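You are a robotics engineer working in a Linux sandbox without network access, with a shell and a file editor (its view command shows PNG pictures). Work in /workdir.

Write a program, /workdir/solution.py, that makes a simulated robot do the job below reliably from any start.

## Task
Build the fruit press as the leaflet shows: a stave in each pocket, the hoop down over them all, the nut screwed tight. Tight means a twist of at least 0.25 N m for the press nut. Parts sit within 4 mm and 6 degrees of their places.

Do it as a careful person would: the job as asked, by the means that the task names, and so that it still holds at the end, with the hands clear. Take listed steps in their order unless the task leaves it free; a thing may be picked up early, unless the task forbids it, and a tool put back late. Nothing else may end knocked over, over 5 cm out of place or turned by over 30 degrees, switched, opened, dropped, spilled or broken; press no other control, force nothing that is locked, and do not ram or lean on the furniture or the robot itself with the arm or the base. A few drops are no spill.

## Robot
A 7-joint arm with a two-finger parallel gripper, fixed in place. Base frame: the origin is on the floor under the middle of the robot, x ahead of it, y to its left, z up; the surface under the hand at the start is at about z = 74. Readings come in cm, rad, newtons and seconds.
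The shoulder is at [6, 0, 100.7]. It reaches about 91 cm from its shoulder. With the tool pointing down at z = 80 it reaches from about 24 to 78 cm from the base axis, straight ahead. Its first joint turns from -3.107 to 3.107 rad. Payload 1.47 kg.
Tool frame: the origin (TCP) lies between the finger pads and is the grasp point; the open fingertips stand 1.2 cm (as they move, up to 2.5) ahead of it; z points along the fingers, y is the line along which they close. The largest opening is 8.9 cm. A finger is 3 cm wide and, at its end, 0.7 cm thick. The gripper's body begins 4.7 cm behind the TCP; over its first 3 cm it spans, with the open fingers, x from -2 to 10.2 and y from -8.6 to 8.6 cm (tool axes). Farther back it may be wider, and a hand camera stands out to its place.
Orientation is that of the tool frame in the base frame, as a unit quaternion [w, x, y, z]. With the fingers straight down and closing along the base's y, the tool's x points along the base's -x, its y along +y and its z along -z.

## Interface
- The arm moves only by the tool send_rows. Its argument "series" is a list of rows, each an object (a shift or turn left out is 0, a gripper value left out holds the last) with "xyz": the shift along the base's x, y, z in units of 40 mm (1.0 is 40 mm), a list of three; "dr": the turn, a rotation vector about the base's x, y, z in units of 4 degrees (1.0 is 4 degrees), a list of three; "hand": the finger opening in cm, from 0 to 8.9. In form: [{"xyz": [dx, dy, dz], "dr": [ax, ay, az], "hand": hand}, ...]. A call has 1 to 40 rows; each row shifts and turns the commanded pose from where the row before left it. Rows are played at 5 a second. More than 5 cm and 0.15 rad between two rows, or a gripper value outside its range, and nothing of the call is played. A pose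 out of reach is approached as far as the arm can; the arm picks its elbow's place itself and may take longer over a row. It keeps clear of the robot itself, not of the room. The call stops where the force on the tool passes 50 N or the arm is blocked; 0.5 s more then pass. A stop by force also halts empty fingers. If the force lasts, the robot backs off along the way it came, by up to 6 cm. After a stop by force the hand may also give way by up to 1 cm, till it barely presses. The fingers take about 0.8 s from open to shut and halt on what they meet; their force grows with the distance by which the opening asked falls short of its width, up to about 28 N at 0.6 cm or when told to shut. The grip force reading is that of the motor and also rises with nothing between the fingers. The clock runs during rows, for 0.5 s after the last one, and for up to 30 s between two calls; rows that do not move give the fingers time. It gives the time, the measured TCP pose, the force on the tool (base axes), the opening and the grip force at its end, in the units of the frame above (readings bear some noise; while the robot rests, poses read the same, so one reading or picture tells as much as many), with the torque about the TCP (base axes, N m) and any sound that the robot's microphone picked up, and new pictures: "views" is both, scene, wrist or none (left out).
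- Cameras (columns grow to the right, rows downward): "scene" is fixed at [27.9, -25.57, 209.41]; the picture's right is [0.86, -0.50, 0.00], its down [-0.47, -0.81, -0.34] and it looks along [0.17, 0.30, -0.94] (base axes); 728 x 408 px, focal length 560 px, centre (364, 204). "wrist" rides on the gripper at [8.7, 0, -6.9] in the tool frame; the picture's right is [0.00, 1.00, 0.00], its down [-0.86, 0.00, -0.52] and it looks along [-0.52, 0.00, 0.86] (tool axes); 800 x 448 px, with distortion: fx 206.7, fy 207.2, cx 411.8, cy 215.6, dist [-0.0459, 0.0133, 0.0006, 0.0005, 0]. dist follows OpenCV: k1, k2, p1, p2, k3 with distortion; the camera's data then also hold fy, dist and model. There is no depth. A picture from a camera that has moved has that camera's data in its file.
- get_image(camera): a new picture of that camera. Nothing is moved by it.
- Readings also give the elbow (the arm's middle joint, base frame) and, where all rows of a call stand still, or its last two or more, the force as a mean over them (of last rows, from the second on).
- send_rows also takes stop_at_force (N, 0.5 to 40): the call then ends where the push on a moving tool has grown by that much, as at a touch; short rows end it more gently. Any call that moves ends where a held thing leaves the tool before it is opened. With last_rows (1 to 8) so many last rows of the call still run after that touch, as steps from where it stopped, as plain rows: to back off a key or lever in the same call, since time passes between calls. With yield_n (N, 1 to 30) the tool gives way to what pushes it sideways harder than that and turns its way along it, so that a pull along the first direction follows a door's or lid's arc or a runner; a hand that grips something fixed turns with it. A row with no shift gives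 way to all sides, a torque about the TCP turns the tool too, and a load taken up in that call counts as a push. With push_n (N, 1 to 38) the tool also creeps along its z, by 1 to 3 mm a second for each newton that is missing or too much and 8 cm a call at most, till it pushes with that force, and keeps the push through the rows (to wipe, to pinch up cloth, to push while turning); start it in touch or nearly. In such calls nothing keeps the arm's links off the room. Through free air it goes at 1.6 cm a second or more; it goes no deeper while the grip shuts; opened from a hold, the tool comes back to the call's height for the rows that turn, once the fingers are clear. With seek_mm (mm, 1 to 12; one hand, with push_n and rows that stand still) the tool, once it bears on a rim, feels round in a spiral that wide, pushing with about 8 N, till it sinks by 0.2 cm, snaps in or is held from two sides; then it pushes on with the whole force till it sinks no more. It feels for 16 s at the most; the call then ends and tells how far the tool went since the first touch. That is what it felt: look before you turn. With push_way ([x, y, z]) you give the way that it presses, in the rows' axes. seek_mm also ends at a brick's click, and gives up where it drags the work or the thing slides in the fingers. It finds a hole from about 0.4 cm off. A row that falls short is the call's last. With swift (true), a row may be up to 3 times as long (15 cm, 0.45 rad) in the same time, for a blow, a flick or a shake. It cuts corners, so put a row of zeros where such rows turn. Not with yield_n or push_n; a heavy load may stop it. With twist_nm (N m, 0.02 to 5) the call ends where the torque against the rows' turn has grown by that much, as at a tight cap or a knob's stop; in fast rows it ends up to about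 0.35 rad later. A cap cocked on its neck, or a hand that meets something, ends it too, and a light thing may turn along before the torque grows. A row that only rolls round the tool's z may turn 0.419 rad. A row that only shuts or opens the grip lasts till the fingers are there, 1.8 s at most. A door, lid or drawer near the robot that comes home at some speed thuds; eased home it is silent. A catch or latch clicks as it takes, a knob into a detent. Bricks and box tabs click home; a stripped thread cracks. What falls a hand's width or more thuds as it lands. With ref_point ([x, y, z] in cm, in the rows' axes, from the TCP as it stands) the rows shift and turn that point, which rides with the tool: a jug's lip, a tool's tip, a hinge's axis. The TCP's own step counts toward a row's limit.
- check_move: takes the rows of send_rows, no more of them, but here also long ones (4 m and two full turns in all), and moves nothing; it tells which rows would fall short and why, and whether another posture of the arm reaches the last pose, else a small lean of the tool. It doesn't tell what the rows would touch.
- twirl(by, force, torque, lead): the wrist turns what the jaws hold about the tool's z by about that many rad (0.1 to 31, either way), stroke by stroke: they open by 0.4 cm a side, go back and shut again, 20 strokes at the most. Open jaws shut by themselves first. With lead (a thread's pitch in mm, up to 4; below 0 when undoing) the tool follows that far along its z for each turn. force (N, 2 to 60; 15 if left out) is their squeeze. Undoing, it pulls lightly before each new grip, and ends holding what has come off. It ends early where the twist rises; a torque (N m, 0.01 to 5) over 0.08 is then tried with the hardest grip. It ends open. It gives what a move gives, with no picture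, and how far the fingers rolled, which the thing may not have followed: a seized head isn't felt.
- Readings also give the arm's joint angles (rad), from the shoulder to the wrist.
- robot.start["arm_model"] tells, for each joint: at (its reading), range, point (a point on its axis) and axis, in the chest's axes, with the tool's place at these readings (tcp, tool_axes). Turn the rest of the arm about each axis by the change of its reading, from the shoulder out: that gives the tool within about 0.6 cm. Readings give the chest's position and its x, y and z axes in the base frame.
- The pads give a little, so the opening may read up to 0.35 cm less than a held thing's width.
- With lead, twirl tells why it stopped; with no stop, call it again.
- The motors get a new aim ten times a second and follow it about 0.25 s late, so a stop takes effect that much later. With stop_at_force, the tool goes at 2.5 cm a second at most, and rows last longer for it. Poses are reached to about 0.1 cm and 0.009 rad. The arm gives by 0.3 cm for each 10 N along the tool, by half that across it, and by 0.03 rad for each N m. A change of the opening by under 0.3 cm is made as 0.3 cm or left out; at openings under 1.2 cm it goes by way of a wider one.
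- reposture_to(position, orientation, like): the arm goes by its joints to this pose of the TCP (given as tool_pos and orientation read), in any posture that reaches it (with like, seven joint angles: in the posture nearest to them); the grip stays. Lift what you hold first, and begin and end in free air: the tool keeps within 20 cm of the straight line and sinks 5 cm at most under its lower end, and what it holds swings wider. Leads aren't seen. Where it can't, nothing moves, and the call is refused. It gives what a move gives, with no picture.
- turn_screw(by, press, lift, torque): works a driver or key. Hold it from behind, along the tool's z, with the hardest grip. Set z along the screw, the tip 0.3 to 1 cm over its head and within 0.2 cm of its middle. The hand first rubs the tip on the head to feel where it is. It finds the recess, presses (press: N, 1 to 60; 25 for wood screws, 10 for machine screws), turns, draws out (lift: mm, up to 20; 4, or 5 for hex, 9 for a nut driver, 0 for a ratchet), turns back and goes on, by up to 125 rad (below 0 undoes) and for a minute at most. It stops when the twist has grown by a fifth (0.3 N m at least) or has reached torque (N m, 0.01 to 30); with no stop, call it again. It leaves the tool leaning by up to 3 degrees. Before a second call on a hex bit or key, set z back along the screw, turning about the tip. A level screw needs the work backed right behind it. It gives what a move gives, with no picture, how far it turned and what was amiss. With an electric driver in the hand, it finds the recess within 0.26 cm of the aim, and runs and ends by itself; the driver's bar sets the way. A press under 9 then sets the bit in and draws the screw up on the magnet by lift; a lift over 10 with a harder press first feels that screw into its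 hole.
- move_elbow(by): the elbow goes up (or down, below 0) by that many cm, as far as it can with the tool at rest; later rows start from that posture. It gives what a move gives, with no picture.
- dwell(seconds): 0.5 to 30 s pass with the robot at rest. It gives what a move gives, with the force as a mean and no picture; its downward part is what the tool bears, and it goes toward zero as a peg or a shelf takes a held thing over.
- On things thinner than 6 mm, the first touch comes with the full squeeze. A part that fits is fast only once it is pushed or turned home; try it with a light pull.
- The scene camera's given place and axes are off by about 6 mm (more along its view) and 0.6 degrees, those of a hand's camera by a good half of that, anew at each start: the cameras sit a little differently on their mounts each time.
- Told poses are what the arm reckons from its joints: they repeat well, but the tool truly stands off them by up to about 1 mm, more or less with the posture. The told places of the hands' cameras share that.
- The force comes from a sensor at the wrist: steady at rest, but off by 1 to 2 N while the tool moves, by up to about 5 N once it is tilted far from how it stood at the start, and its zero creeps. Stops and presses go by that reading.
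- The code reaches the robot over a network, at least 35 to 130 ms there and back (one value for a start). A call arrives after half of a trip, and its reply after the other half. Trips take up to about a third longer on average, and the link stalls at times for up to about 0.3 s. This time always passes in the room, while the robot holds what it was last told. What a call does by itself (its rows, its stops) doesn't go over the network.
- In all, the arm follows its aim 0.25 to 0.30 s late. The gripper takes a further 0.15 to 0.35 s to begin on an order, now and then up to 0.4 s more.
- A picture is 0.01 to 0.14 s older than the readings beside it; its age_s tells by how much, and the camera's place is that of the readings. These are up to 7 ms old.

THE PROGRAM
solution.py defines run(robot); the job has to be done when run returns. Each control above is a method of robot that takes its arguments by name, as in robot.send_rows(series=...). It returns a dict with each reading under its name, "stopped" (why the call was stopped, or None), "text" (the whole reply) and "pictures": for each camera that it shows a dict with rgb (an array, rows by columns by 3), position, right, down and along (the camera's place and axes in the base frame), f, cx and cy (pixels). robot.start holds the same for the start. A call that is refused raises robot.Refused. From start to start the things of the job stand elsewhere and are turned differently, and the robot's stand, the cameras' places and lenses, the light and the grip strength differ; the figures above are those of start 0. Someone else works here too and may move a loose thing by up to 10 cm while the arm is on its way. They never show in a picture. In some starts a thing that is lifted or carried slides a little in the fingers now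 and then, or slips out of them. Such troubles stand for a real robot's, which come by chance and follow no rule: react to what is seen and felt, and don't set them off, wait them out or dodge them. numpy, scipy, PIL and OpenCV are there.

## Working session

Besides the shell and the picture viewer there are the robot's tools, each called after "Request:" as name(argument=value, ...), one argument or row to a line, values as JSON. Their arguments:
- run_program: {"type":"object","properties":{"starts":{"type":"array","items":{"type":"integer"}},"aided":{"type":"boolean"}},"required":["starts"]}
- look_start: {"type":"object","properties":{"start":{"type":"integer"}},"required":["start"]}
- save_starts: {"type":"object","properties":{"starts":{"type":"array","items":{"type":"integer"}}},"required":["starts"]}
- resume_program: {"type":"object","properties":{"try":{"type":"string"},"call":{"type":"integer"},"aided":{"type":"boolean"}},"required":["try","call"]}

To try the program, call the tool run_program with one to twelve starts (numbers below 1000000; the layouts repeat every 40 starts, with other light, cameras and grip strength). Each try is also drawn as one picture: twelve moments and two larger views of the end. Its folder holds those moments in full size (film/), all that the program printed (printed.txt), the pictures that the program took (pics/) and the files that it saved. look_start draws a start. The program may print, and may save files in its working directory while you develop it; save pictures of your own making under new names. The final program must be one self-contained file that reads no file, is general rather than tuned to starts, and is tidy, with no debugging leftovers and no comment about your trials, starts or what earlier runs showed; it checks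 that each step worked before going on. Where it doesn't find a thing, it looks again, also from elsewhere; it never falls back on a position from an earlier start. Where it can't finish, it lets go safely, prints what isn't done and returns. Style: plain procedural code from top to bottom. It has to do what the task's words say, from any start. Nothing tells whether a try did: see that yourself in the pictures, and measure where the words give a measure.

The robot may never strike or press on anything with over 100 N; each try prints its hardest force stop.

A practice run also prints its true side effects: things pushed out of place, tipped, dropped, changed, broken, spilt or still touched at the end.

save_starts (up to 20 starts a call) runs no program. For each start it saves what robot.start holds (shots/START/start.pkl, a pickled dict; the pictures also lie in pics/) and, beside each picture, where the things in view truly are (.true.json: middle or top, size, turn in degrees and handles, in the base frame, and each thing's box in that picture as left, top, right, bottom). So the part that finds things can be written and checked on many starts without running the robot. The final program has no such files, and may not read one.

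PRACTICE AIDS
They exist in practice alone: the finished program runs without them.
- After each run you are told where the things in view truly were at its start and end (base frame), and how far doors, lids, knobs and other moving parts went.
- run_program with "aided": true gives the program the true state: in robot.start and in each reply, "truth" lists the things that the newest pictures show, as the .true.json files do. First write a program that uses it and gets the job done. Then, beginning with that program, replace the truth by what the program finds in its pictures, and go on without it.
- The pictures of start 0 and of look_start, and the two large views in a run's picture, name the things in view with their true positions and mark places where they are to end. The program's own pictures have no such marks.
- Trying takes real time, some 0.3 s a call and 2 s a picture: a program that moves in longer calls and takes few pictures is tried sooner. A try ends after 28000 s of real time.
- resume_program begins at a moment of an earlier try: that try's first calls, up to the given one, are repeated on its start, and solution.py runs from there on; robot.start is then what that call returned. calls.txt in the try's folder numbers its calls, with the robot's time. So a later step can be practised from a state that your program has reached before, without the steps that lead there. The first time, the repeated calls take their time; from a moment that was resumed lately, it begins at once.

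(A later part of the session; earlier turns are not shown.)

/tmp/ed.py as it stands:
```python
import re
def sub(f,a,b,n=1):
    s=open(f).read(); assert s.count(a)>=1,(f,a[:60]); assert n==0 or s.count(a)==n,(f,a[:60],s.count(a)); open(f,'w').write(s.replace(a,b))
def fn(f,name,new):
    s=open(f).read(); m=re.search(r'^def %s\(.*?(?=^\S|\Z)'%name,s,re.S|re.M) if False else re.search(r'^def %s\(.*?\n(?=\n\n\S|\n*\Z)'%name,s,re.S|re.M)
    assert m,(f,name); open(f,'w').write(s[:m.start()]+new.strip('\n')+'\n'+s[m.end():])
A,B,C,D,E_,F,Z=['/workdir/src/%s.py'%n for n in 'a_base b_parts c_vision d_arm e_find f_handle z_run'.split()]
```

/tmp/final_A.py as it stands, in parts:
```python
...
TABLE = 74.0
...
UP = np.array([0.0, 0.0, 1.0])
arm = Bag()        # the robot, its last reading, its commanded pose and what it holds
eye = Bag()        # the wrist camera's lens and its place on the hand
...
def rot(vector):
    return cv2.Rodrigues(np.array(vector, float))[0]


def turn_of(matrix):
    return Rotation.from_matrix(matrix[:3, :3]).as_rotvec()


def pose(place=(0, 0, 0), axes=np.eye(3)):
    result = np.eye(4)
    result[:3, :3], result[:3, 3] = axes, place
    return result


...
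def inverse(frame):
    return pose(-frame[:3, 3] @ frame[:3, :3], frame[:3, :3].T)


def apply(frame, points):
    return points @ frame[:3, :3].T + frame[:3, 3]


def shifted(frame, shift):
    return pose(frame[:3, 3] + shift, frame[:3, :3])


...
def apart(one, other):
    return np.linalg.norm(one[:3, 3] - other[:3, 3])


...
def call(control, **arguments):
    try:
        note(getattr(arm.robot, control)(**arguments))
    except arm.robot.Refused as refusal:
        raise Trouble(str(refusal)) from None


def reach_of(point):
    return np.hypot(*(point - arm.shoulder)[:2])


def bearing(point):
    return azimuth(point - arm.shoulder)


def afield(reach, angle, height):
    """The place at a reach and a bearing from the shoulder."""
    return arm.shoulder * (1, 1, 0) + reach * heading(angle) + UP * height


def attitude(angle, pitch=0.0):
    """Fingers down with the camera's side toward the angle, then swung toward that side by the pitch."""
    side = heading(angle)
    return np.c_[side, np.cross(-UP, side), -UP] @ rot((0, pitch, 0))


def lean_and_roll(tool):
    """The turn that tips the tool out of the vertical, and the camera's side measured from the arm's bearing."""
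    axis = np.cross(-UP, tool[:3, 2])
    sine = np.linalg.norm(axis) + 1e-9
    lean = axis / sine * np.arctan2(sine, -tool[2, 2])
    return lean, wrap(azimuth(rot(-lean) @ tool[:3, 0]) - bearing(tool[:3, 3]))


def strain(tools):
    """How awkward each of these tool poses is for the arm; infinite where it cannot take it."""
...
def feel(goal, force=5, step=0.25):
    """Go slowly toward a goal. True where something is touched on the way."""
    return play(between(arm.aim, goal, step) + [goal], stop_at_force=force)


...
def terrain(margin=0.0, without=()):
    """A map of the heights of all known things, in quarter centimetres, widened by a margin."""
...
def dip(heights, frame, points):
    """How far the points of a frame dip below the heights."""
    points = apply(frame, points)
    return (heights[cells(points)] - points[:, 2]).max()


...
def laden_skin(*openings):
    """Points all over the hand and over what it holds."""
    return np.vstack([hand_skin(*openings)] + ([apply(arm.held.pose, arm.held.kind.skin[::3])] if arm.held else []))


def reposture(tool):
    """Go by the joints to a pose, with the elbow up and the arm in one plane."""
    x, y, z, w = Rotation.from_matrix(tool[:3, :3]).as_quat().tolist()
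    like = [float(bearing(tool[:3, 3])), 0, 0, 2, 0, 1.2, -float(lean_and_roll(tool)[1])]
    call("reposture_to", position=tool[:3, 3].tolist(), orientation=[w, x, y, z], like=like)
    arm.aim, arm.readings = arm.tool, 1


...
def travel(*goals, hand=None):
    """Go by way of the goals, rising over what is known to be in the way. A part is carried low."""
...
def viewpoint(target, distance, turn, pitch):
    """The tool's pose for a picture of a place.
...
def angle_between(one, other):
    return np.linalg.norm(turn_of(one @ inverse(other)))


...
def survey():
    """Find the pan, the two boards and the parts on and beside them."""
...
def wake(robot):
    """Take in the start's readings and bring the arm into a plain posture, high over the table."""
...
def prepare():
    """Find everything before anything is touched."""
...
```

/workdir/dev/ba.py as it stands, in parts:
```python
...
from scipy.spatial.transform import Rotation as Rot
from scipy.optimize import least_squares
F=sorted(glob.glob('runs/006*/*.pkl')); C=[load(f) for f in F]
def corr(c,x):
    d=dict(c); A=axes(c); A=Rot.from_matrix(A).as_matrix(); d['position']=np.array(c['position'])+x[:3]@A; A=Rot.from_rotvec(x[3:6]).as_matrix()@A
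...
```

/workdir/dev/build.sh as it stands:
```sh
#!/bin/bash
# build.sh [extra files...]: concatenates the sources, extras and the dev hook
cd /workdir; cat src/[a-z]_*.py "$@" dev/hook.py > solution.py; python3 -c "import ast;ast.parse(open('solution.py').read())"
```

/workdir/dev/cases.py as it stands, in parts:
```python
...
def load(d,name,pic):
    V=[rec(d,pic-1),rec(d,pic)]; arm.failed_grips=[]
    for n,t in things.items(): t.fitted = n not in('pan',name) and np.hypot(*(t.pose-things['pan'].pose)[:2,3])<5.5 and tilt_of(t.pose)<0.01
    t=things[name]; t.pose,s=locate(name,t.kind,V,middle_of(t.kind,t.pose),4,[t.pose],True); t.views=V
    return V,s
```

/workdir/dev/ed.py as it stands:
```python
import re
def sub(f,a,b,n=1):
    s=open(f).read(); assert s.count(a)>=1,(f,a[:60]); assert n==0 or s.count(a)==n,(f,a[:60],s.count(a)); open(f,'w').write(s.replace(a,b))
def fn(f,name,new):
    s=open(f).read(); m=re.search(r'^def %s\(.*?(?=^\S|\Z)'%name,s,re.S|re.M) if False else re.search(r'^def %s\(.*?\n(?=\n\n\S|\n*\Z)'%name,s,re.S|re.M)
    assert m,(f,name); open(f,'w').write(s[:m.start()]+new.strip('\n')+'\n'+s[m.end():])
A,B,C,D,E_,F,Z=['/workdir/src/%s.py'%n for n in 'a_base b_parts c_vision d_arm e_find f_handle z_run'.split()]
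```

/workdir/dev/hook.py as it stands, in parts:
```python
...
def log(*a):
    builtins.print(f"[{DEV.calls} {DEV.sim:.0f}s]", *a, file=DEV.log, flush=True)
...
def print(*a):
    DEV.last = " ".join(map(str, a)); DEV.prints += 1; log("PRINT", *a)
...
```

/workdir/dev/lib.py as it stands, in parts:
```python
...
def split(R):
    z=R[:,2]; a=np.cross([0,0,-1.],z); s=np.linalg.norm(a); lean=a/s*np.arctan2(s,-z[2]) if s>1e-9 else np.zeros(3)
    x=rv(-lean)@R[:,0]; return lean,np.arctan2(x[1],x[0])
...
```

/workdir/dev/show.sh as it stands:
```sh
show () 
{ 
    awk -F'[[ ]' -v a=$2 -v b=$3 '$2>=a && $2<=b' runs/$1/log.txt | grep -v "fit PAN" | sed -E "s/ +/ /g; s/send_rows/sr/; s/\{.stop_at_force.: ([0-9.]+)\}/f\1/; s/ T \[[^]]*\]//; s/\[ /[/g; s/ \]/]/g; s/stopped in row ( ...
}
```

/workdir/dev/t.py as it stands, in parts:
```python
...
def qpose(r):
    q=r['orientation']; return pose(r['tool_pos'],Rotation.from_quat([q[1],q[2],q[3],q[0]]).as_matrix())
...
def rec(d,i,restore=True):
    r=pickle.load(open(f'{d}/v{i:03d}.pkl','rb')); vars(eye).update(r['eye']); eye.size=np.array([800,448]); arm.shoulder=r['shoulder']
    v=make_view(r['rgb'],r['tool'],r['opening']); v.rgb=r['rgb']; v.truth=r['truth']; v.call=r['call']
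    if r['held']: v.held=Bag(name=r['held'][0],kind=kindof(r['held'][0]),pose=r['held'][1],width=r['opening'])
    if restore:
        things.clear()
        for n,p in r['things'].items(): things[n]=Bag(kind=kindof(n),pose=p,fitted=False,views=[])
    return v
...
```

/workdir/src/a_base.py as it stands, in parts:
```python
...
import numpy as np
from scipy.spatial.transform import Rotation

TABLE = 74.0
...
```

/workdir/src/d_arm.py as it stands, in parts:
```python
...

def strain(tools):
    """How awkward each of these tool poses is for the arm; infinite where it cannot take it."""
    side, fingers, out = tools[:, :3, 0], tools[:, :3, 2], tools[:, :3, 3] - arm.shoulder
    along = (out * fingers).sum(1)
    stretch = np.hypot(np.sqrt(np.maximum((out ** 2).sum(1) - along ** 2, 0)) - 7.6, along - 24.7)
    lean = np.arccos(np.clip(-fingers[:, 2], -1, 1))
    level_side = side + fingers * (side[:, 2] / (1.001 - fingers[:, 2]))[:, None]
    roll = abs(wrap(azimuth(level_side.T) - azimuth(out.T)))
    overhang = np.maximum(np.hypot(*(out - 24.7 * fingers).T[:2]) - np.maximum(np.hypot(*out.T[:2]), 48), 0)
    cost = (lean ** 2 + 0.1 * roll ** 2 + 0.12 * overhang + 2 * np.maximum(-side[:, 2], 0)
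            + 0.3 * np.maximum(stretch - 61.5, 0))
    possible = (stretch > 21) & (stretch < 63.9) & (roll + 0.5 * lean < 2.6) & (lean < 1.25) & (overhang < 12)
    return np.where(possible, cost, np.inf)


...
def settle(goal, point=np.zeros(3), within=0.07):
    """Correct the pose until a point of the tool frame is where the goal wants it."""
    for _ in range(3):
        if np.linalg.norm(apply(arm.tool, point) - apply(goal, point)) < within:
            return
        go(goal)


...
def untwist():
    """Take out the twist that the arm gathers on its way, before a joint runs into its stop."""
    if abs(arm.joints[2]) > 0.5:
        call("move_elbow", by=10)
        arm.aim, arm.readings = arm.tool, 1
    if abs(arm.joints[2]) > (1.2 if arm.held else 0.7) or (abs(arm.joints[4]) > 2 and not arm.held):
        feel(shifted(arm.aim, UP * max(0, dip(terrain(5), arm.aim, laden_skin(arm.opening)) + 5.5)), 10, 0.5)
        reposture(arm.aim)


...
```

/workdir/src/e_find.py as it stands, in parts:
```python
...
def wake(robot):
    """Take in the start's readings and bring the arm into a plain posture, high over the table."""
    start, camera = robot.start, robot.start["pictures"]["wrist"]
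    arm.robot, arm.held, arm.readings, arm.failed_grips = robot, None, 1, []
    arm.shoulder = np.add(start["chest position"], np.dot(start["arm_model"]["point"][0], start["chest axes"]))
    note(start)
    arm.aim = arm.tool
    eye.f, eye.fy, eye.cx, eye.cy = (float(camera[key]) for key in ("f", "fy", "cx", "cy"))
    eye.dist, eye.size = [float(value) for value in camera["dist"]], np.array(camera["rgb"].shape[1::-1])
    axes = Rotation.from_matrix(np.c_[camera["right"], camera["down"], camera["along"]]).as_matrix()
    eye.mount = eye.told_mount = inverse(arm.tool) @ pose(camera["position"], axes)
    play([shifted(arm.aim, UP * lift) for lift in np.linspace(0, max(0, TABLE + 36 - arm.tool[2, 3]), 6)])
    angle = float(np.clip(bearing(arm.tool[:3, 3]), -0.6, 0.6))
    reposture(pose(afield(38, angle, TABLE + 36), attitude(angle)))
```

View /workdir/runs/027_start61/film.png

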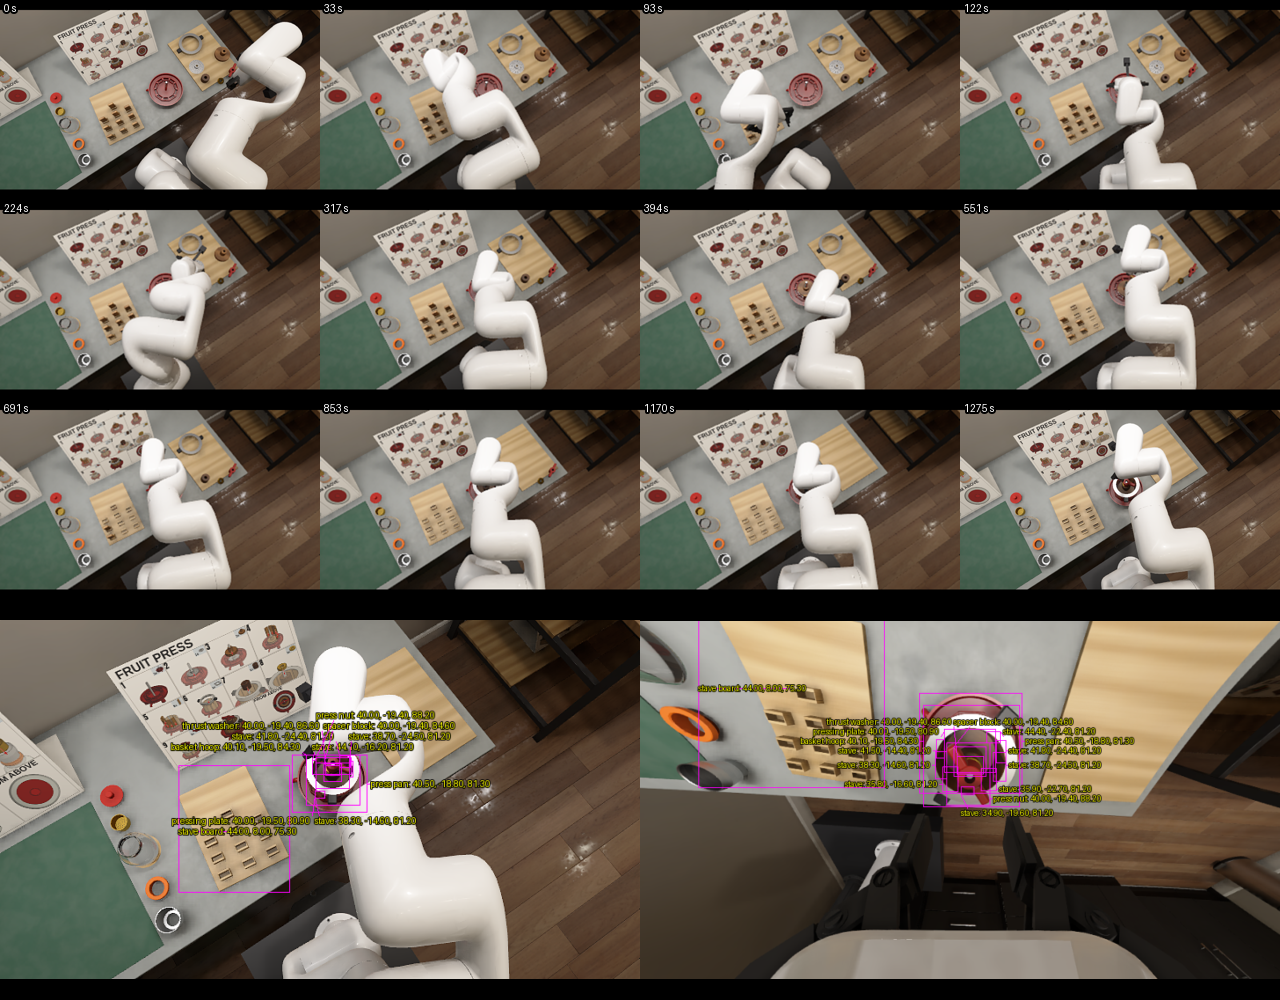

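```bash
cd /workdir && cat > /tmp/r1.py <<'E'

def run(robot):
    wake(robot); prepare(); print("ok")
E
dev/build.sh /tmp/r1.py; grep -h -c "blocked" runs/02[0-4]_*/log.txt | tr '\n' ' '; grep -H "blocked" runs/02[0-4]_*/log.txt | grep -v PRINT | cut -c1-220
```

```text
0 1 0 0 0 0 0 0 0 5 0 4 0 0 0 0 0 0 0 0 0 0 0 0 0 0 0 0 2 0 0 runs/021_start12/log.txt:[797 1761s]   move_elbow 0 {'by': 10} [77.67, 7.66, 83.46] F [-1.6, 0.2, 1.2] T [0.02, 0.02, 0.05] w 8.87 J [ 0.9  1.1 -0.8  1.8  0.7 -0.3  0.3] the arm was blocked; the commanded pose is now the
runs/022_start2/log.txt:[404 968s]   send_rows 9  [5.35, -1.53, 112.43] F [0.0, -0.2, 0.3] T [0.0, 0.0, -0.01] w 8.87 J [-0.4 -1.5 -0.   2.3 -0.1  2.3  3. ] stopped in row 4: the arm was blocked (arm near the robot's 
runs/022_start2/log.txt:[405 969s]   send_rows 23  [5.36, -1.53, 112.43] F [0.2, -0.1, 0.4] T [-0.02, 0.02, -0.01] w 8.87 J [-0.4 -1.5 -0.   2.3 -0.1  2.3  3. ] stopped in row 4: the arm was blocked (arm near the robot's
runs/022_start2/log.txt:[407 971s]   send_rows 9  [5.36, -1.53, 112.43] F [0.0, -0.2, 0.2] T [-0.01, -0.01, -0.01] w 8.87 J [-0.4 -1.5 -0.   2.3 -0.1  2.3  3. ] stopped in row 1: the arm was blocked (arm near the robot's
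runs/022_start2/log.txt:[410 974s]   send_rows 9  [5.36, -1.53, 112.43] F [0.0, -0.1, 0.3] T [-0.02, -0.01, -0.01] w 8.87 J [-0.4 -1.5 -0.   2.3 -0.1  2.3  3. ] stopped in row 1: the arm was blocked (arm near the robot's
runs/022_start34/log.txt:[566 1342s]   send_rows 3  [85.58, 36.67, 82.59] F [0.3, -0.8, -2.7] T [0.12, -0.35, 0.08] w 4.17 J [ 0.8  1.5 -1.   0.7 -0.3  0.1  1.4] stopped in row 3: the arm was blocked (hand on something o
runs/022_start34/log.txt:[579 1373s]   send_rows 14  [83.22, 36.34, 82.92] F [0.0, -1.2, -1.9] T [0.12, -0.32, 0.1] w 8.87 J [ 0.9  1.5 -1.   1.  -0.1  0.   1.2] stopped in row 14: the arm was blocked; the commanded pose
runs/024_start19/log.txt:[712 1870s]   send_rows 14  [78.66, 17.8, 82.98] F [-0.4, 0.3, -1.5] T [-0.06, -0.17, -0.08] w 8.88 J [ 0.9  1.2 -0.6  1.4  1.3 -0.3 -0.4] stopped in row 1: the arm was blocked; the commanded pos
```

Request:
run_program(
  starts=[61],
  aided=true,
)

```text
start 61: the program ran to its end; ended at 163 s after 47 calls; force stops 0; side effects: none; picture: runs/028_start61/film.png
truly, at the start (base frame, cm): press pan middle [40.5, -18.8, 81.3], turned 146.0 degrees; stave middle [34.3, 15.4, 78.8], turned -6.0 degrees; stave middle [38.7, 14.9, 78.8], turned -6.0 degrees; stave middle [43.2, 14.5, 78.8], turned -6.0 degrees; stave middle [33.6, 9.0, 78.8], turned -6.0 degrees; stave middle [38.1, 8.6, 78.8], turned -6.0 degrees; stave middle [42.6, 8.1, 78.8], turned -6.0 degrees; stave middle [33.0, 2.6, 78.8], turned -6.0 degrees; stave middle [37.4, 2.2, 78.8], turned -6.0 degrees; stave middle [41.9, 1.7, 78.8], turned -6.0 degrees; stave middle [47.0, 7.7, 78.8], turned -6.0 degrees; basket hoop middle [55.1, -45.3, 75.9], turned -90.0 degrees; strainer disc middle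 [42.5, -40.8, 75.7], turned -90.0 degrees; pressing plate middle [40.8, -56.6, 77.1], turned 29.0 degrees; spacer block middle [34.3, -40.2, 76.6], turned 33.0 degrees; thrust washer middle [29.0, -46.9, 75.1], turned 69.0 degrees
truly, at the end (base frame, cm): press pan middle [46.1, -17.8, 81.3], turned 147.0 degrees; stave middle [34.3, 15.4, 78.8], turned -6.0 degrees; stave middle [38.7, 14.9, 78.8], turned -6.0 degrees; stave middle [43.2, 14.5, 78.8], turned -6.0 degrees; stave middle [33.6, 9.0, 78.8], turned -6.0 degrees; stave middle [38.1, 8.6, 78.8], turned -6.0 degrees; stave middle [42.6, 8.1, 78.8], turned -6.0 degrees; stave middle [33.0, 2.6, 78.8], turned -6.0 degrees; stave middle [37.4, 2.2, 78.8], turned -6.0 degrees; stave middle [41.9, 1.7, 78.8], turned -6.0 degrees; stave middle [47.0, 7.7, 78.8], turned -6.0 degrees; basket hoop middle [55.1, -45.3, 75.9], turned -90.0 degrees; strainer disc middle [42.5, -40.8, 75.7], turned -90.0 degrees; pressing plate middle [40.8, -56.6, 77.1], turned 29.0 degrees; spacer block middle [34.3, -40.2, 76.6], turned 33.0 degrees; thrust washer middle [29.0, -46.9, 75.1], turned 69.0 degrees
ok | prints 1 sim 162.8 calls 47 pics 19 real 181
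```

```bash
cd /workdir && ls runs/027_start61/pics | head -24 | tr '\n' ' '; python3 - <<'E'
exec(open('/workdir/dev/t.py').read())
import json
fs=sorted(glob.glob('runs/027_start61/pics/*_wrist.json'))[:12]
print(list(json.load(open(fs[1]))))
v=rec('runs/028_start61',8)
for f in fs:
    j=json.load(open(f)); cam=pose(j['position'],np.c_[j['right'],j['down'],j['along']]); t=cam@inverse(eye.told_mount)
    l,r=lean_and_roll(t); hit=cam[:3,3]+cam[:3,2]*(75-cam[2,3])/cam[2,2]
    print(f[-14:],t[:3,3].round(1),'reach',reach_of(t[:3,3]).round(1),'lean',l.round(2),'roll',round(r,2),'aim',hit.round(1),'strain',strain(t[None]).round(2))
E
. dev/show.sh; show 028_start61 17 47 | grep -v " fit " | cut -c1-140
```

```text
000_scene.json 000_scene.png 000_wrist.json 000_wrist.png 005_wrist.json 005_wrist.png 008_wrist.json 008_wrist.png 011_wrist.json 011_wrist.png 014_wrist.json 014_wrist.png 017_wrist.json 017_wrist.png 023_wrist.json 023_wrist.png 026_wrist.json 026_wrist.png 032_wrist.json 032_wrist.png 054_wrist.json 054_wrist.png 057_wrist.json 057_wrist.png ['position', 'right', 'down', 'along', 'f', 'cx', 'cy', 'fy', 'dist', 'model', 'age_s']
000_wrist.json [ 21.1 -38.2 108.2] reach 41.1 lean [-0.  0.  0.] roll -1.95 aim [ 36.6 -38.2  75. ] strain [0.38]
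005_wrist.json [ 47.5   0.2 103.9] reach 41.5 lean [-0.   -0.75  0.  ] roll -0.01 aim [57.6  0.1 75. ] strain [0.56]
008_wrist.json [ 36.8 -21.   91.5] reach 37.3 lean [-0. -0.  0.] roll -2.12 aim [ 41.7 -18.8  75. ] strain [0.45]
011_wrist.json [ 36.  -27.   89.2] reach 40.3 lean [ 0.35 -0.2   0.  ] roll -1.36 aim [ 42.2 -15.8  75. ] strain [1.12]
014_wrist.json [ 38.  -18.3  91.8] reach 36.8 lean [-0.21 -0.37  0.  ] roll -0.0 aim [ 39.6 -19.4  75. ] strain [0.18]
017_wrist.json [ 44.  -12.3  89.2] reach 39.9 lean [-0.34  0.2   0.  ] roll 1.36 aim [ 37.7 -23.4  75. ] strain [1.12]
023_wrist.json [ 40.  -16.   91.5] reach 37.6 lean [ 0. -0.  0.] roll 1.91 aim [ 39.6 -21.4  75. ] strain [0.37]
026_wrist.json [ 36.6 -17.4  97.4] reach 35.2 lean [-0.27 -0.47  0.  ] roll 0.0 aim [ 39.9 -19.4  75. ] strain [0.29]
032_wrist.json [33.1  6.  96.8] reach 27.8 lean [ 0.06 -0.31  0.  ] roll -0.02 aim [32.2  5.7 75. ] strain [0.1]
054_wrist.json [ 47.6   0.4 104.4] reach 41.6 lean [ 0.   -0.75  0.  ] roll -0.01 aim [57.8  0.3 75. ] strain [0.56]
057_wrist.json [ 36.3 -21.2  91.7] reach 37.0 lean [-0.  0.  0.] roll -2.11 aim [ 41.3 -18.9  75. ] strain [0.45]
059_wrist.json [ 35.5 -27.3  89.1] reach 40.2 lean [ 0.34 -0.2   0.  ] roll -1.35 aim [ 41.8 -16.2  75. ] strain [1.11]
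[17 39s] sr 12 [40.43, -16.06, 91.53] F [0.1, 0.1, 0.0] w 8.88 J [-0.9 -0.3 0.4 2.4 0.1 0.9 -2.] 
[18 39s] pic 5
[19 45s] sr 27 [36.81, -17.74, 97.45] F [0.2, 0.0, 0.3] w 8.88 J [-1.3 -1. 0.7 2.8 1. 0.9 -0.7] 
[20 45s] pic 6
[21 51s] move_elbow 0 {'by': 10} [36.81, -17.75, 97.45] F [0.5, -0.2, 0.2] w 8.88 J [-1.3 -1. 0.7 2.8 1. 0.9 -0.7] 
[22 52s] sr 2 f10 [36.81, -17.74, 97.45] F [0.3, -0.1, 0.2] w 8.88 J [-1.3 -1. 0.7 2.8 1. 0.9 -0.7] 
[23 56s] reposture_to 0 [36.8, -17.76, 97.47] F [0.1, -0.1, 0.3] w 8.88 J [-0.1 -0.9 -0.4 2.9 -0.6 0.6 0.4] 
[24 62s] sr 29 [37.77, 26.94, 103.86] F [0.9, -0.1, 0.4] w 8.88 J [0.8 -0.7 -0.1 2.8 -0.2 0.3 0.2] 
[25 62s] pic 7
[25 62s] LOCATE pan 38 [80.48 42.85 74. 0.25 0.02] 0.45 1s truth off 69.03 tilt 0 next [0.38, 0.32]
[26 70s] sr 33 [37.98, -26.73, 103.89] F [0.4, 0.2, 0.4] w 8.88 J [-0.3 -0.7 -0.5 2.7 -0.7 0.4 0.5] 
[27 70s] pic 8
[27 70s] LOCATE pan 38 [45.69 -18.59 74. 2.69 0.01] 1.08 1s truth off 1.76 tilt 0 next [0.41, 0.33]
[28 77s] sr 27 [42.64, -20.48, 91.46] F [0.2, 0.1, 0.1] w 8.88 J [-0.3 -0.1 -0.2 2.3 -0. 0.9 2.1] 
[29 77s] pic 9
[30 81s] sr 14 [42.15, -26.53, 89.03] F [0.4, 0.0, -0.3] w 8.88 J [-0.4 0.1 -0.4 2.1 0.5 1.1 0.9] 
[31 81s] pic 10
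[32 86s] sr 24 [42.14, -16.93, 91.4] F [0.5, -0.2, -0.1] w 8.88 J [-0.4 -0.4 -0.1 2.9 -0.1 0.2 0.1] 
[33 86s] pic 11
[34 92s] sr 24 [49.17, -10.81, 89.03] F [-0.1, 0.1, -0.1] w 8.88 J [-0.3 0.1 0.2 2.1 -0.4 1.1 -1.] 
[35 92s] pic 12
[36 95s] sr 12 [45.57, -15.03, 91.54] F [0.2, 0.0, -0.3] w 8.88 J [-0.4 -0.1 0. 2.3 0. 0.9 -1.9] 
[37 95s] pic 13
[38 101s] sr 27 [42.2, -16.91, 97.34] F [0.4, 0.3, 0.1] w 8.88 J [-0.6 -0.6 0.2 2.8 0.3 0.4 -0.2] 
[39 101s] pic 14
[39 101s] STEP find rack
[39 101s] LOCATE rack 45 [38.01 8.49 74. -5.78 0.01] 1.23 36s next [0.35, 0.33]
[39 101s] STEP inspect rack
[40 135s] sr 15 [33.45, 5.79, 96.79] F [0.4, 0.0, -0.1] w 8.88 J [-0. -1. 0.2 2.9 0.2 1. -0.2] 
[41 135s] pic 15
[42 138s] sr 11 [45.42, 8.21, 96.7] F [0.3, 0.2, -0.4] w 8.88 J [-0.1 -0.4 0.3 2.6 0.2 0.7 -0.1] 
[43 138s] pic 16
[43 138s] LOCATE rack 9 [38.11 8.48 74.01 -5.79 0.05] 1.13 2s next [0.68, 0.61]
[43 138s] STEP find tray
[43 138s] LOCATE tray 45 [46.08 -47.47 74. 0.67 0.04] 1.16 13s next [0.77, 0.57]
[43 138s] STEP inspect tray
[44 160s] sr 29 [36.0, -35.36, 95.83] F [0.3, 0.2, 0.1] w 8.88 J [-0.8 -0.3 -0.1 2.6 -0.1 0.3 0.1] 
[45 160s] pic 17
[46 163s] sr 12 [47.16, -48.55, 96.1] F [0.1, 0.3, 0.0] w 8.88 J [-0.7 0.4 -0.2 1.7 0.1 0.8 -0.] 
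[47 163s] pic 18
[47 163s] LOCATE tray 9 [45.99 -47.45 74. 0.42 0.03] 1.22 1s next [0.55, 0.52]
[47 163s] LOCATE hoop 24 [55.01 -45.4 75.04 90.26 0.07] 1.3 3s truth off 0.14 tilt 0 next [0.0, 0.0]
[47 163s] LOCATE plate 24 [40.7 -56.72 74.95 -0.2 0.01] 1.03 2s truth off 0.16 tilt 0 next [0.33, 0.28]
[47 163s] LOCATE strainer 24 [42.42 -40.88 75. 0.12 0.01] 0.99 1s truth off 0.12 tilt 0 next [0.54, 0.2]
[47 163s] LOCATE nut 24 [30.07 -54.99 75. 119.42 0.] 0.96 18s next [0.18, 0.13]
[47 163s] LOCATE spacer 24 [34.21 -40.24 74.95 0.7 0.] 1.1 3s truth off 0.11 tilt 0 next [0.31, 0.0]
[47 163s] LOCATE washer 24 [29.09 -46.97 74.78 0.62 28.9] 0.83 3s truth off 0.14 tilt 28 next [0.36, 0.28]
[47 163s] PRINT ok
```

```bash
cd /workdir && python3 - <<'E'
exec(open('/workdir/dev/t.py').read())
import re,collections
def st(t):
    f,o=t[:3,2],t[:3,3]-arm.shoulder; a=o@f; return np.hypot(np.sqrt(max(o@o-a*a,0))-7.6,a-24.7)
B=collections.defaultdict(list)
for d in glob.glob('runs/02[2348]_*'):
    J=None
    for l in open(d+'/log.txt'):
        m=re.search(r' J \[([^]]*)\]',l)
        if m: J=np.array(m.group(1).split(),float)
        m=re.search(r'\] pic (\d+)',l)
        if m:
            r=pickle.load(open(f'{d}/v{int(m.group(1)):03d}.pkl','rb')); arm.shoulder=r['shoulder']; s=st(r['tool'])
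            if s<32: B[int(s)].append((J[3],abs(J[2]),r['held'] is not None or r['opening']<8))
for k in sorted(B):
    a=np.array(B[k]); print(k,len(a),'J4',np.percentile(a[:,0],[10,50,100]),'J3',np.percentile(a[:,1],[50,90,100]).round(1),'work',int(a[:,2].sum()))
s=pickle.load(open(sorted(glob.glob('shots/*/start.pkl'))[0],'rb')); print(s['arm_model']['range']); print(rec('runs/028_start61',8) and arm.shoulder)
E
```

```text
20 1 J4 [2.8 2.8 2.8] J3 [0.6 0.6 0.6] work 0
21 108 J4 [2.8 2.9 2.9] J3 [0.3 0.8 1.8] work 6
22 129 J4 [2.7 2.8 2.9] J3 [0.3 0.9 1.4] work 5
23 24 J4 [2.63 2.8  2.8 ] J3 [0.2 1.2 1.5] work 4
24 61 J4 [2.6 2.8 2.8] J3 [0.2 0.6 1.9] work 8
25 73 J4 [2.62 2.7  2.8 ] J3 [0.2 0.5 0.8] work 3
26 35 J4 [2.5 2.7 2.7] J3 [0.3 0.7 1.5] work 1
27 33 J4 [2.5 2.7 2.7] J3 [0.3 0.7 1.4] work 8
28 28 J4 [2.5 2.6 2.7] J3 [0.2 0.7 1. ] work 8
29 57 J4 [2.4 2.6 2.6] J3 [0.3 0.6 1.7] work 8
30 41 J4 [2.4 2.6 2.6] J3 [0.3 0.7 1.1] work 9
31 44 J4 [2.4 2.5 2.6] J3 [0.2 0.6 1.1] work 19
[[-3.05433, 3.05433], [-2.02458, 2.05949], [-3.05433, 3.05433], [-0.05236, 3.15905], [-3.05433, 3.05433], [-1.65806, 3.10669], [-3.05433, 3.05433]]
[  6.    0.  100.7]
```

```bash
cd /workdir && cat > /tmp/e5.py <<'E'
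exec(open('/workdir/dev/ed.py').read())
sub(D,'''def strain(tools):''','''def stretch_of(tools):
    """How far the wrist is from the shoulder at a tool pose, or at each of several."""
    fingers, out = tools[..., :3, 2], tools[..., :3, 3] - arm.shoulder
    along = (out * fingers).sum(-1)
    return np.hypot(np.sqrt(np.maximum((out ** 2).sum(-1) - along ** 2, 0)) - 7.6, along - 24.7)


def strain(tools):''')
sub(D,'''    along = (out * fingers).sum(1)
    stretch = np.hypot(np.sqrt(np.maximum((out ** 2).sum(1) - along ** 2, 0)) - 7.6, along - 24.7)
    lean = np.arccos(np.clip(-fingers[:, 2], -1, 1))
''','''    stretch, lean = stretch_of(tools), np.arccos(np.clip(-fingers[:, 2], -1, 1))
''')
sub(D,'''    """Take out the twist that the arm gathers on its way, before a joint runs into its stop."""''',
'''    """Take out the twist that the arm gathers on its way, before a joint runs into its stop.

    For a change of posture the hand rises clear of things, and until the elbow is no longer tightly folded.
    """''')
sub(D,'''        feel(shifted(arm.aim, UP * max(0, dip(terrain(5), arm.aim, laden_skin(arm.opening)) + 5.5)), 10, 0.5)
''','''        roomy = shifted(arm.aim, UP * max(0, dip(terrain(5), arm.aim, laden_skin(arm.opening)) + 5.5))
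        while stretch_of(roomy) < 28:
            roomy = shifted(roomy, UP)
        feel(roomy, 10, 0.5)
''')
sub(Z,'''    for _ in range(3):
        try:
            return survey()''','''    for _ in range(5):
        try:
            return survey()''')
E
python3 /tmp/e5.py; cat > /tmp/r1.py <<'E'

def run(robot):
    global untwist
    real = untwist
    untwist = lambda: None
    wake(robot)
    for new in (0, 1):
        for reach, ang, dist, pitch in ((26, 0.215, 31, 0.55), (27, 0.3, 31, 0.55), (39, -0.5, 30, 0.54), (36, 0.1, 18, 0.6), (26, -0.3, 27, 0.55)):
            try:
                v = viewpoint(afield(reach, ang, 75), dist, 0, pitch)
                v = shifted(v, UP * max(0, 95 - v[2, 3]))
                travel(v); j0 = np.round(arm.joints, 1); s0 = stretch_of(arm.aim)
                if new:
                    arm.joints = list(arm.joints); arm.joints[4] = 2.5; real()
                else:
                    reposture(arm.aim)
                log("TEST", new, round(s0, 1), j0, "->", np.round(arm.joints, 1), round(stretch_of(arm.aim), 1))
                travel(viewpoint(afield(reach + 12, ang, 75), 31, 0, 0.3))
            except Trouble as t:
                log("TEST trouble", t)
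            reposture(pose(afield(38, 0, TABLE + 36), attitude(0)))
    print("ok")
E
dev/build.sh /tmp/r1.py
```

```text
(no output)
```

Request:
run_program(
  starts=[61],
  aided=true,
)

```text
start 61: the program ran to its end; ended at 105 s after 45 calls; force stops 0; side effects: none; picture: runs/029_start61/film.png
truly, at the start (base frame, cm): press pan middle [40.5, -18.8, 81.3], turned 146.0 degrees; stave middle [34.3, 15.4, 78.8], turned -6.0 degrees; stave middle [38.7, 14.9, 78.8], turned -6.0 degrees; stave middle [43.2, 14.5, 78.8], turned -6.0 degrees; stave middle [33.6, 9.0, 78.8], turned -6.0 degrees; stave middle [38.1, 8.6, 78.8], turned -6.0 degrees; stave middle [42.6, 8.1, 78.8], turned -6.0 degrees; stave middle [33.0, 2.6, 78.8], turned -6.0 degrees; stave middle [37.4, 2.2, 78.8], turned -6.0 degrees; stave middle [41.9, 1.7, 78.8], turned -6.0 degrees; stave middle [47.0, 7.7, 78.8], turned -6.0 degrees; basket hoop middle [55.1, -45.3, 75.9], turned -90.0 degrees; strainer disc middle [42.5, -40.8, 75.7], turned -90.0 degrees; pressing plate middle [40.8, -56.6, 77.1], turned 29.0 degrees; spacer block middle [34.3, -40.2, 76.6], turned 33.0 degrees; thrust washer middle [29.0, -46.9, 75.1], turned 69.0 degrees
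truly, at the end (base frame, cm): press pan middle [40.5, -18.8, 81.3], turned 146.0 degrees; stave middle [34.3, 15.4, 78.8], turned -6.0 degrees; stave middle [38.7, 14.9, 78.8], turned -6.0 degrees; stave middle [43.2, 14.5, 78.8], turned -6.0 degrees; stave middle [33.6, 9.0, 78.8], turned -6.0 degrees; stave middle [38.1, 8.6, 78.8], turned -6.0 degrees; stave middle [42.6, 8.1, 78.8], turned -6.0 degrees; stave middle [33.0, 2.6, 78.8], turned -6.0 degrees; stave middle [37.4, 2.2, 78.8], turned -6.0 degrees; stave middle [41.9, 1.7, 78.8], turned -6.0 degrees; stave middle [47.0, 7.7, 78.8], turned -6.0 degrees; basket hoop middle [55.1, -45.3, 75.9], turned -90.0 degrees; strainer disc middle [42.5, -40.8, 75.7], turned -90.0 degrees; pressing plate middle [40.8, -56.6, 77.1], turned 29.0 degrees; spacer block middle [34.3, -40.2, 76.6], turned 33.0 degrees; thrust washer middle [29.0, -46.9, 75.1], turned 69.0 degrees
ok | prints 1 sim 104.5 calls 43 pics 0 real 54
```

```bash
cd /workdir && grep -h TEST runs/029_start61/log.txt | cut -c1-170
```

```text
[4 11s] TEST 0 22.6 [-0.1 -0.9  0.3  2.8  0.3  1.  -0.2] -> [ 0.2 -0.9  0.   2.8  0.   1.   0. ] 22.7
[8 20s] TEST 0 23.2 [ 0.2 -0.9  0.1  2.8  0.1  0.9 -0.1] -> [ 0.3 -0.9  0.   2.8  0.   0.9 -0. ] 23.2
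[12 29s] TEST 0 22.2 [-0.3 -0.7 -0.2  2.9 -0.3  0.5  0.2] -> [ 0.1 -0.8 -0.6  2.8 -0.8  0.6  0.5] 22.3
[15 37s] TEST trouble it found no way there; nothing moved
[18 42s] TEST 0 23.3 [-0.2 -0.9 -0.1  2.8 -0.1  1.   0.1] -> [-0.3 -0.9 -0.   2.8 -0.   1.   0. ] 23.3
[23 55s] TEST 1 22.5 [ 0.1 -0.9  0.1  2.9  0.1  1.  -0.1] -> [ 0.2 -0.9  0.   2.7  0.   1.2 -0. ] 28.2
[28 67s] TEST 1 23.2 [ 0.2 -0.9  0.1  2.8  0.1  0.9 -0.1] -> [ 0.3 -0.9  0.   2.6  0.   1.1 -0. ] 28.8
[32 80s] TEST trouble it found no way there; nothing moved
[36 88s] TEST 1 26.9 [ 0.1 -0.6  0.   2.7  0.   0.8 -0. ] -> [ 0.4 -0.7 -0.3  2.7 -0.3  0.9  0.2] 28.1
[41 100s] TEST 1 23.4 [-0.2 -0.9 -0.1  2.8 -0.1  1.   0.1] -> [-0.3 -0.9 -0.   2.7 -0.   1.2  0. ] 28.0
```

View /workdir/runs/027_start61/film/02_93s.png

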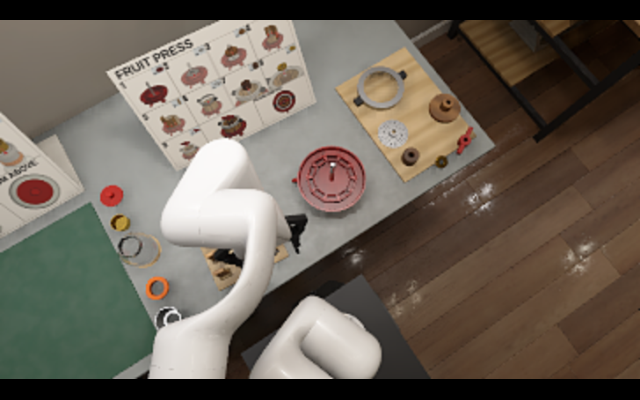

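```bash
cd /workdir && . dev/show.sh; show 029_start61 13 17; show 029_start61 30 33; grep -h -B1 "reposture_to" runs/02[34]_*/log.txt | grep -o "reposture_to.*J \[[^]]*\]" | sed -E 's/reposture_to 0 +(\[[^]]*\]).*J/\1/' | awk '{s=$0; gsub(/[][,]/," "); j3=$6; j5=$8; n++; if (j3>0.45||j3<-0.45||j5>1.3||j5<-1.3) {print s; b++}} END {print n, b}' | tail -22
```

```text
[13 32s] sr 12 [51.85, -24.92, 95.82] F [0.2, -0.2, 0.1] w 8.88 J [0.6 -0. -1.1 2.2 -0. 0.7 0.] 
[14 34s] reposture_to 0 [43.98, -0.01, 110.05] F [0.2, 0.0, 0.0] w 8.88 J [0. -0.3 0. 2. -0. 1.5 0.] 
[15 37s] sr 12 [40.32, 3.56, 94.94] F [0.3, -0.3, 0.0] w 8.88 J [0.1 -0.6 0. 2.7 0. 0.8 -0.] 
[15 37s] TEST trouble it found no way there; nothing moved
[16 38s] reposture_to 0 [44.03, -0.02, 110.01] F [0.2, 0.1, -0.1] w 8.88 J [0. -0.3 -0. 2. 0. 1.5 -0.] 
[17 42s] sr 13 [32.79, -8.17, 94.97] F [0.4, 0.2, 0.1] w 8.88 J [-0.2 -0.9 -0.1 2.8 -0.1 1. 0.1] 
[30 72s] reposture_to 0 [43.98, -0.07, 110.01] F [0.3, -0.1, -0.4] w 8.88 J [0. -0.3 -0. 2. -0. 1.5 -0.] 
[31 75s] sr 14 [37.9, -17.24, 94.95] F [0.5, -0.1, 0.1] w 8.88 J [-0.3 -0.7 -0.2 2.9 -0.2 0.5 0.2] 
[32 80s] sr 20 f10 [37.9, -17.27, 103.88] F [0.2, -0.1, -0.1] w 8.88 J [-0.3 -0.8 -0.2 2.7 -0.2 0.8 0.2] 
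[32 80s] TEST trouble it found no way there; nothing moved
[33 82s] reposture_to 0 [43.97, 0.05, 110.02] F [0.1, -0.2, -0.3] w 8.88 J [0. -0.3 0. 2. -0. 1.5 0.] 
[57.73, 27.23, 96.71] [ 1.   0.2 -0.5  2.   0.2  0.6 -0.2]
[57.53, 21.83, 96.72] [ 1.3  0.  -1.   2.3 -1.2  0.2  1.4]
[78.94, 18.08, 87.02] [ 1.1  1.2 -1.2  1.6 -0.7 -0.2  1.8]
[37.22, 46.67, 86.61] [ 1.4  0.3 -0.5  2.3 -0.9  0.2  1.3]
[69.66, 23.93, 89.63] [ 1.3  0.9 -0.9  1.9  1.  -0.1 -0.1]
[42.28, 29.28, 96.29] [-0.1  0.   0.7  2.  -0.   1.1  0.1]
[30.73, 46.55, 90.27] [ 1.8  0.5 -0.8  2.7 -0.1 -1.1  0.4]
[42.37, 29.35, 96.41] [-0.1 -0.   0.8  2.1  0.   1.1  0.1]
[42.8, 28.37, 96.91] [-0.1 -0.   0.9  2.1 -0.3  1.1  1.8]
[71.69, 16.86, 87.79] [ 1.2  0.9 -0.8  1.9  0.8 -0.2  0.1]
[36.94, 29.44, 85.59] [-0.4 -0.3  1.1  2.7 -1.   0.   1.4]
[56.65, -1.44, 95.03] [-0.9 -0.2  0.9  2.5  0.4  0.3 -0.3]
[60.39, -0.05, 90.34] [ 0.6  0.5 -0.7  2.6 -0.1 -1.1  0.3]
[35.88, 35.84, 88.56] [ 0.2 -0.1  0.6  2.6 -1.   0.2  1.4]
[53.62, -25.63, 106.17] [ 0.1 -0.2 -0.5  2.2 -0.2  0.6  0.1]
[60.37, 16.05, 85.58] [ 0.7  0.3 -0.5  2.2 -1.   0.1  1.4]
[78.69, 17.69, 89.08] [ 1.1  1.1 -0.9  1.6  1.  -0.2  0. ]
[50.99, 9.44, 85.23] [ 1.1 -0.  -0.9  2.5 -1.4  0.2  1.7]
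[35.65, 42.71, 84.89] [ 1.6  0.2 -0.7  2.4 -1.1  0.1  1.5]
[52.18, 23.25, 96.69] [-0.3  0.   0.7  2.1  0.2  0.8 -0.8]
[47.57, 2.54, 85.38] [-0.9 -0.2  0.9  2.7 -1.2  0.   1.6]
116 38
```

```bash
cd /workdir && cp -r src /tmp/src_029 && cat > /tmp/e6.py <<'E'
exec(open('/workdir/dev/ed.py').read())
sub(A,'from scipy.spatial.transform import Rotation\n','from scipy.optimize import least_squares\nfrom scipy.spatial.transform import Rotation\n')
fn(D,'reposture','''
def tool_at(joints):
    """The tool's pose at these joint angles."""
    model, frame = arm.model, arm.chest
    for angle, at, point, axis in zip(joints, model["at"], model["point"], model["axis"]):
        frame = frame @ pose(point, rot(np.multiply(axis, angle - at))) @ pose(np.negative(point))
    return frame @ pose(model["tcp"], np.transpose(model["tool_axes"]))


def plain_posture(tool):
    """The joint angles for a pose with the elbow up and the arm as nearly in one plane as it can be."""
    def error(joints):
        there = tool_at(joints)
        return np.r_[(there - tool)[:3, 3] / 30, turn_of(there @ inverse(tool)), 0.03 * joints[2], 0.01 * joints[4]]

    return least_squares(error, [bearing(tool[:3, 3]), 0, 0, 2, 0, 1.2, -lean_and_roll(tool)[1]]).x


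def reposture(tool):
    """Go by the joints to a pose, in the plain posture."""
    x, y, z, w = Rotation.from_matrix(tool[:3, :3]).as_quat().tolist()
    call("reposture_to", position=tool[:3, 3].tolist(), orientation=[w, x, y, z], like=plain_posture(tool).tolist())
    arm.aim, arm.readings = arm.tool, 1
''')
sub(E_,'''    arm.shoulder = np.add(start["chest position"], np.dot(start["arm_model"]["point"][0], start["chest axes"]))
''','''    arm.model, arm.chest = start["arm_model"], pose(start["chest position"], np.transpose(start["chest axes"]))
    arm.shoulder = apply(arm.chest, np.array(arm.model["point"][0]))
''')
E
python3 /tmp/e6.py; python3 - <<'E'
exec(open('/workdir/dev/t.py').read())
for f in sorted(glob.glob('shots/*/start.pkl'))[:3]:
    s=pickle.load(open(f,'rb')); arm.model, arm.chest = s["arm_model"], pose(s["chest position"], np.transpose(s["chest axes"])); arm.shoulder=apply(arm.chest,np.array(arm.model['point'][0]))
    t=qpose(s); T=tool_at(s['joint angles']); print(arm.shoulder,apart(T,t).round(3),round(angle_between(T,t),4), end=' | ')
    for tl in (pose(afield(38,0.3,110),attitude(0.3)),pose(afield(35,-0.5,95),attitude(-0.5,0.54)),pose(afield(45,0.2,85),attitude(-0.2,1.1))):
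        t0=time.time(); q=plain_posture(tl); print(q.round(2),apart(tool_at(q),tl).round(2),round(time.time()-t0,2),end=' ')
    print()
E
cat > /tmp/r1.py <<'E'

def run(robot):
    global untwist, plain_posture
    untwist = lambda: None
    exact = plain_posture
    rough = lambda tool: np.array([bearing(tool[:3, 3]), 0, 0, 2, 0, 1.2, -lean_and_roll(tool)[1]])
    wake(robot)
    for reach, ang, dist, turn, pitch in ((26, 0.215, 31, 0, 0.55), (39, -0.5, 30, 0, 0.54), (36, 0.1, 18, 0, 0.6), (50, 0, 18, -0.4, 0.6), (55, 0.2, 18, 0.3, 1.0), (75, -0.3, 18, -0.4, 0.95), (60, 0, 31, 0, 0.55), (45, 0, 24, -1.57, -0.4), (45, 0, 28, 1.5, 0.3), (40, 0, 18, 0.3, 1.0)):
        for plain_posture in (rough, exact):
            try:
                v = viewpoint(afield(reach, ang, 75), dist, turn, pitch)
                v = shifted(v, UP * max(0, 97 - v[2, 3]))
                travel(v); call("move_elbow", by=-8); arm.aim = arm.tool; j0 = np.round(arm.joints, 1)
                reposture(arm.aim)
                log("TEST", plain_posture is exact, round(stretch_of(arm.aim)), j0, "->", np.round(arm.joints, 1), "asked", np.round(exact(arm.aim), 1))
            except Trouble as t:
                log("TEST", plain_posture is exact, t)
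            plain_posture = exact
            with suppress(Trouble): reposture(pose(afield(38, 0, TABLE + 36), attitude(0)))
    print("ok")
E
dev/build.sh /tmp/r1.py
```

```text
[  6.    0.  100.7] 0.055 0.0019 | [ 0.3  -0.33 -0.    1.99  0.    1.48  0.  ] 0.0 0.02 [-0.5  -0.78  0.    2.95 -0.    0.43  0.  ] 0.0 0.01 [-2.65 -2.94 -0.01  2.6  -0.62 -1.77  3.36] 0.0 0.15 
[  6.    -0.01 100.7 ] 0.065 0.0011 | [ 0.3  -0.33  0.    1.99 -0.    1.48 -0.  ] 0.0 0.01 [-0.5  -0.78 -0.    2.95  0.    0.43 -0.  ] 0.0 0.01 [-2.65 -2.94 -0.01  2.6  -0.62 -1.77  3.36] 0.0 0.08 
[  6.01   0.01 100.72] 0.069 0.0026 | [ 0.3  -0.33  0.    1.99 -0.    1.48 -0.  ] 0.0 0.01 [-0.5  -0.78  0.    2.95 -0.    0.43 -0.  ] 0.0 0.01 [-2.65 -2.94 -0.01  2.6  -0.62 -1.77  3.36] 0.0 0.07 
```

```bash
cd /workdir && cat > /tmp/e7.py <<'E'
exec(open('/workdir/dev/ed.py').read())
sub(D,'''    return least_squares(error, [bearing(tool[:3, 3]), 0, 0, 2, 0, 1.2, -lean_and_roll(tool)[1]]).x
''','''    guess, limits = [bearing(tool[:3, 3]), 0, 0, 2, 0, 1.2, -lean_and_roll(tool)[1]], np.transpose(arm.model["range"])
    return least_squares(error, np.clip(guess, *limits), bounds=limits).x
''')
E
python3 /tmp/e7.py; dev/build.sh /tmp/r1.py
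```

```text
(no output)
```

Request:
run_program(
  starts=[61],
  aided=true,
)

```text
start 61: the program ran to its end; ended at 210 s after 82 calls; force stops 0; side effects: none; picture: runs/030_start61/film.png
truly, at the start (base frame, cm): press pan middle [40.5, -18.8, 81.3], turned 146.0 degrees; stave middle [34.3, 15.4, 78.8], turned -6.0 degrees; stave middle [38.7, 14.9, 78.8], turned -6.0 degrees; stave middle [43.2, 14.5, 78.8], turned -6.0 degrees; stave middle [33.6, 9.0, 78.8], turned -6.0 degrees; stave middle [38.1, 8.6, 78.8], turned -6.0 degrees; stave middle [42.6, 8.1, 78.8], turned -6.0 degrees; stave middle [33.0, 2.6, 78.8], turned -6.0 degrees; stave middle [37.4, 2.2, 78.8], turned -6.0 degrees; stave middle [41.9, 1.7, 78.8], turned -6.0 degrees; stave middle [47.0, 7.7, 78.8], turned -6.0 degrees; basket hoop middle [55.1, -45.3, 75.9], turned -90.0 degrees; strainer disc middle [42.5, -40.8, 75.7], turned -90.0 degrees; pressing plate middle [40.8, -56.6, 77.1], turned 29.0 degrees; spacer block middle [34.3, -40.2, 76.6], turned 33.0 degrees; thrust washer middle [29.0, -46.9, 75.1], turned 69.0 degrees
truly, at the end (base frame, cm): press pan middle [40.5, -18.8, 81.3], turned 146.0 degrees; stave middle [34.3, 15.4, 78.8], turned -6.0 degrees; stave middle [38.7, 14.9, 78.8], turned -6.0 degrees; stave middle [43.2, 14.5, 78.8], turned -6.0 degrees; stave middle [33.6, 9.0, 78.8], turned -6.0 degrees; stave middle [38.1, 8.6, 78.8], turned -6.0 degrees; stave middle [42.6, 8.1, 78.8], turned -6.0 degrees; stave middle [33.0, 2.6, 78.8], turned -6.0 degrees; stave middle [37.4, 2.2, 78.8], turned -6.0 degrees; stave middle [41.9, 1.7, 78.8], turned -6.0 degrees; stave middle [47.0, 7.7, 78.8], turned -6.0 degrees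; basket hoop middle [55.1, -45.3, 75.9], turned -90.0 degrees; strainer disc middle [42.5, -40.8, 75.7], turned -90.0 degrees; pressing plate middle [40.8, -56.6, 77.1], turned 29.0 degrees; spacer block middle [34.3, -40.2, 76.6], turned 33.0 degrees; thrust washer middle [29.0, -46.9, 75.1], turned 69.0 degrees
ok | prints 1 sim 209.7 calls 82 pics 0 real 100
```

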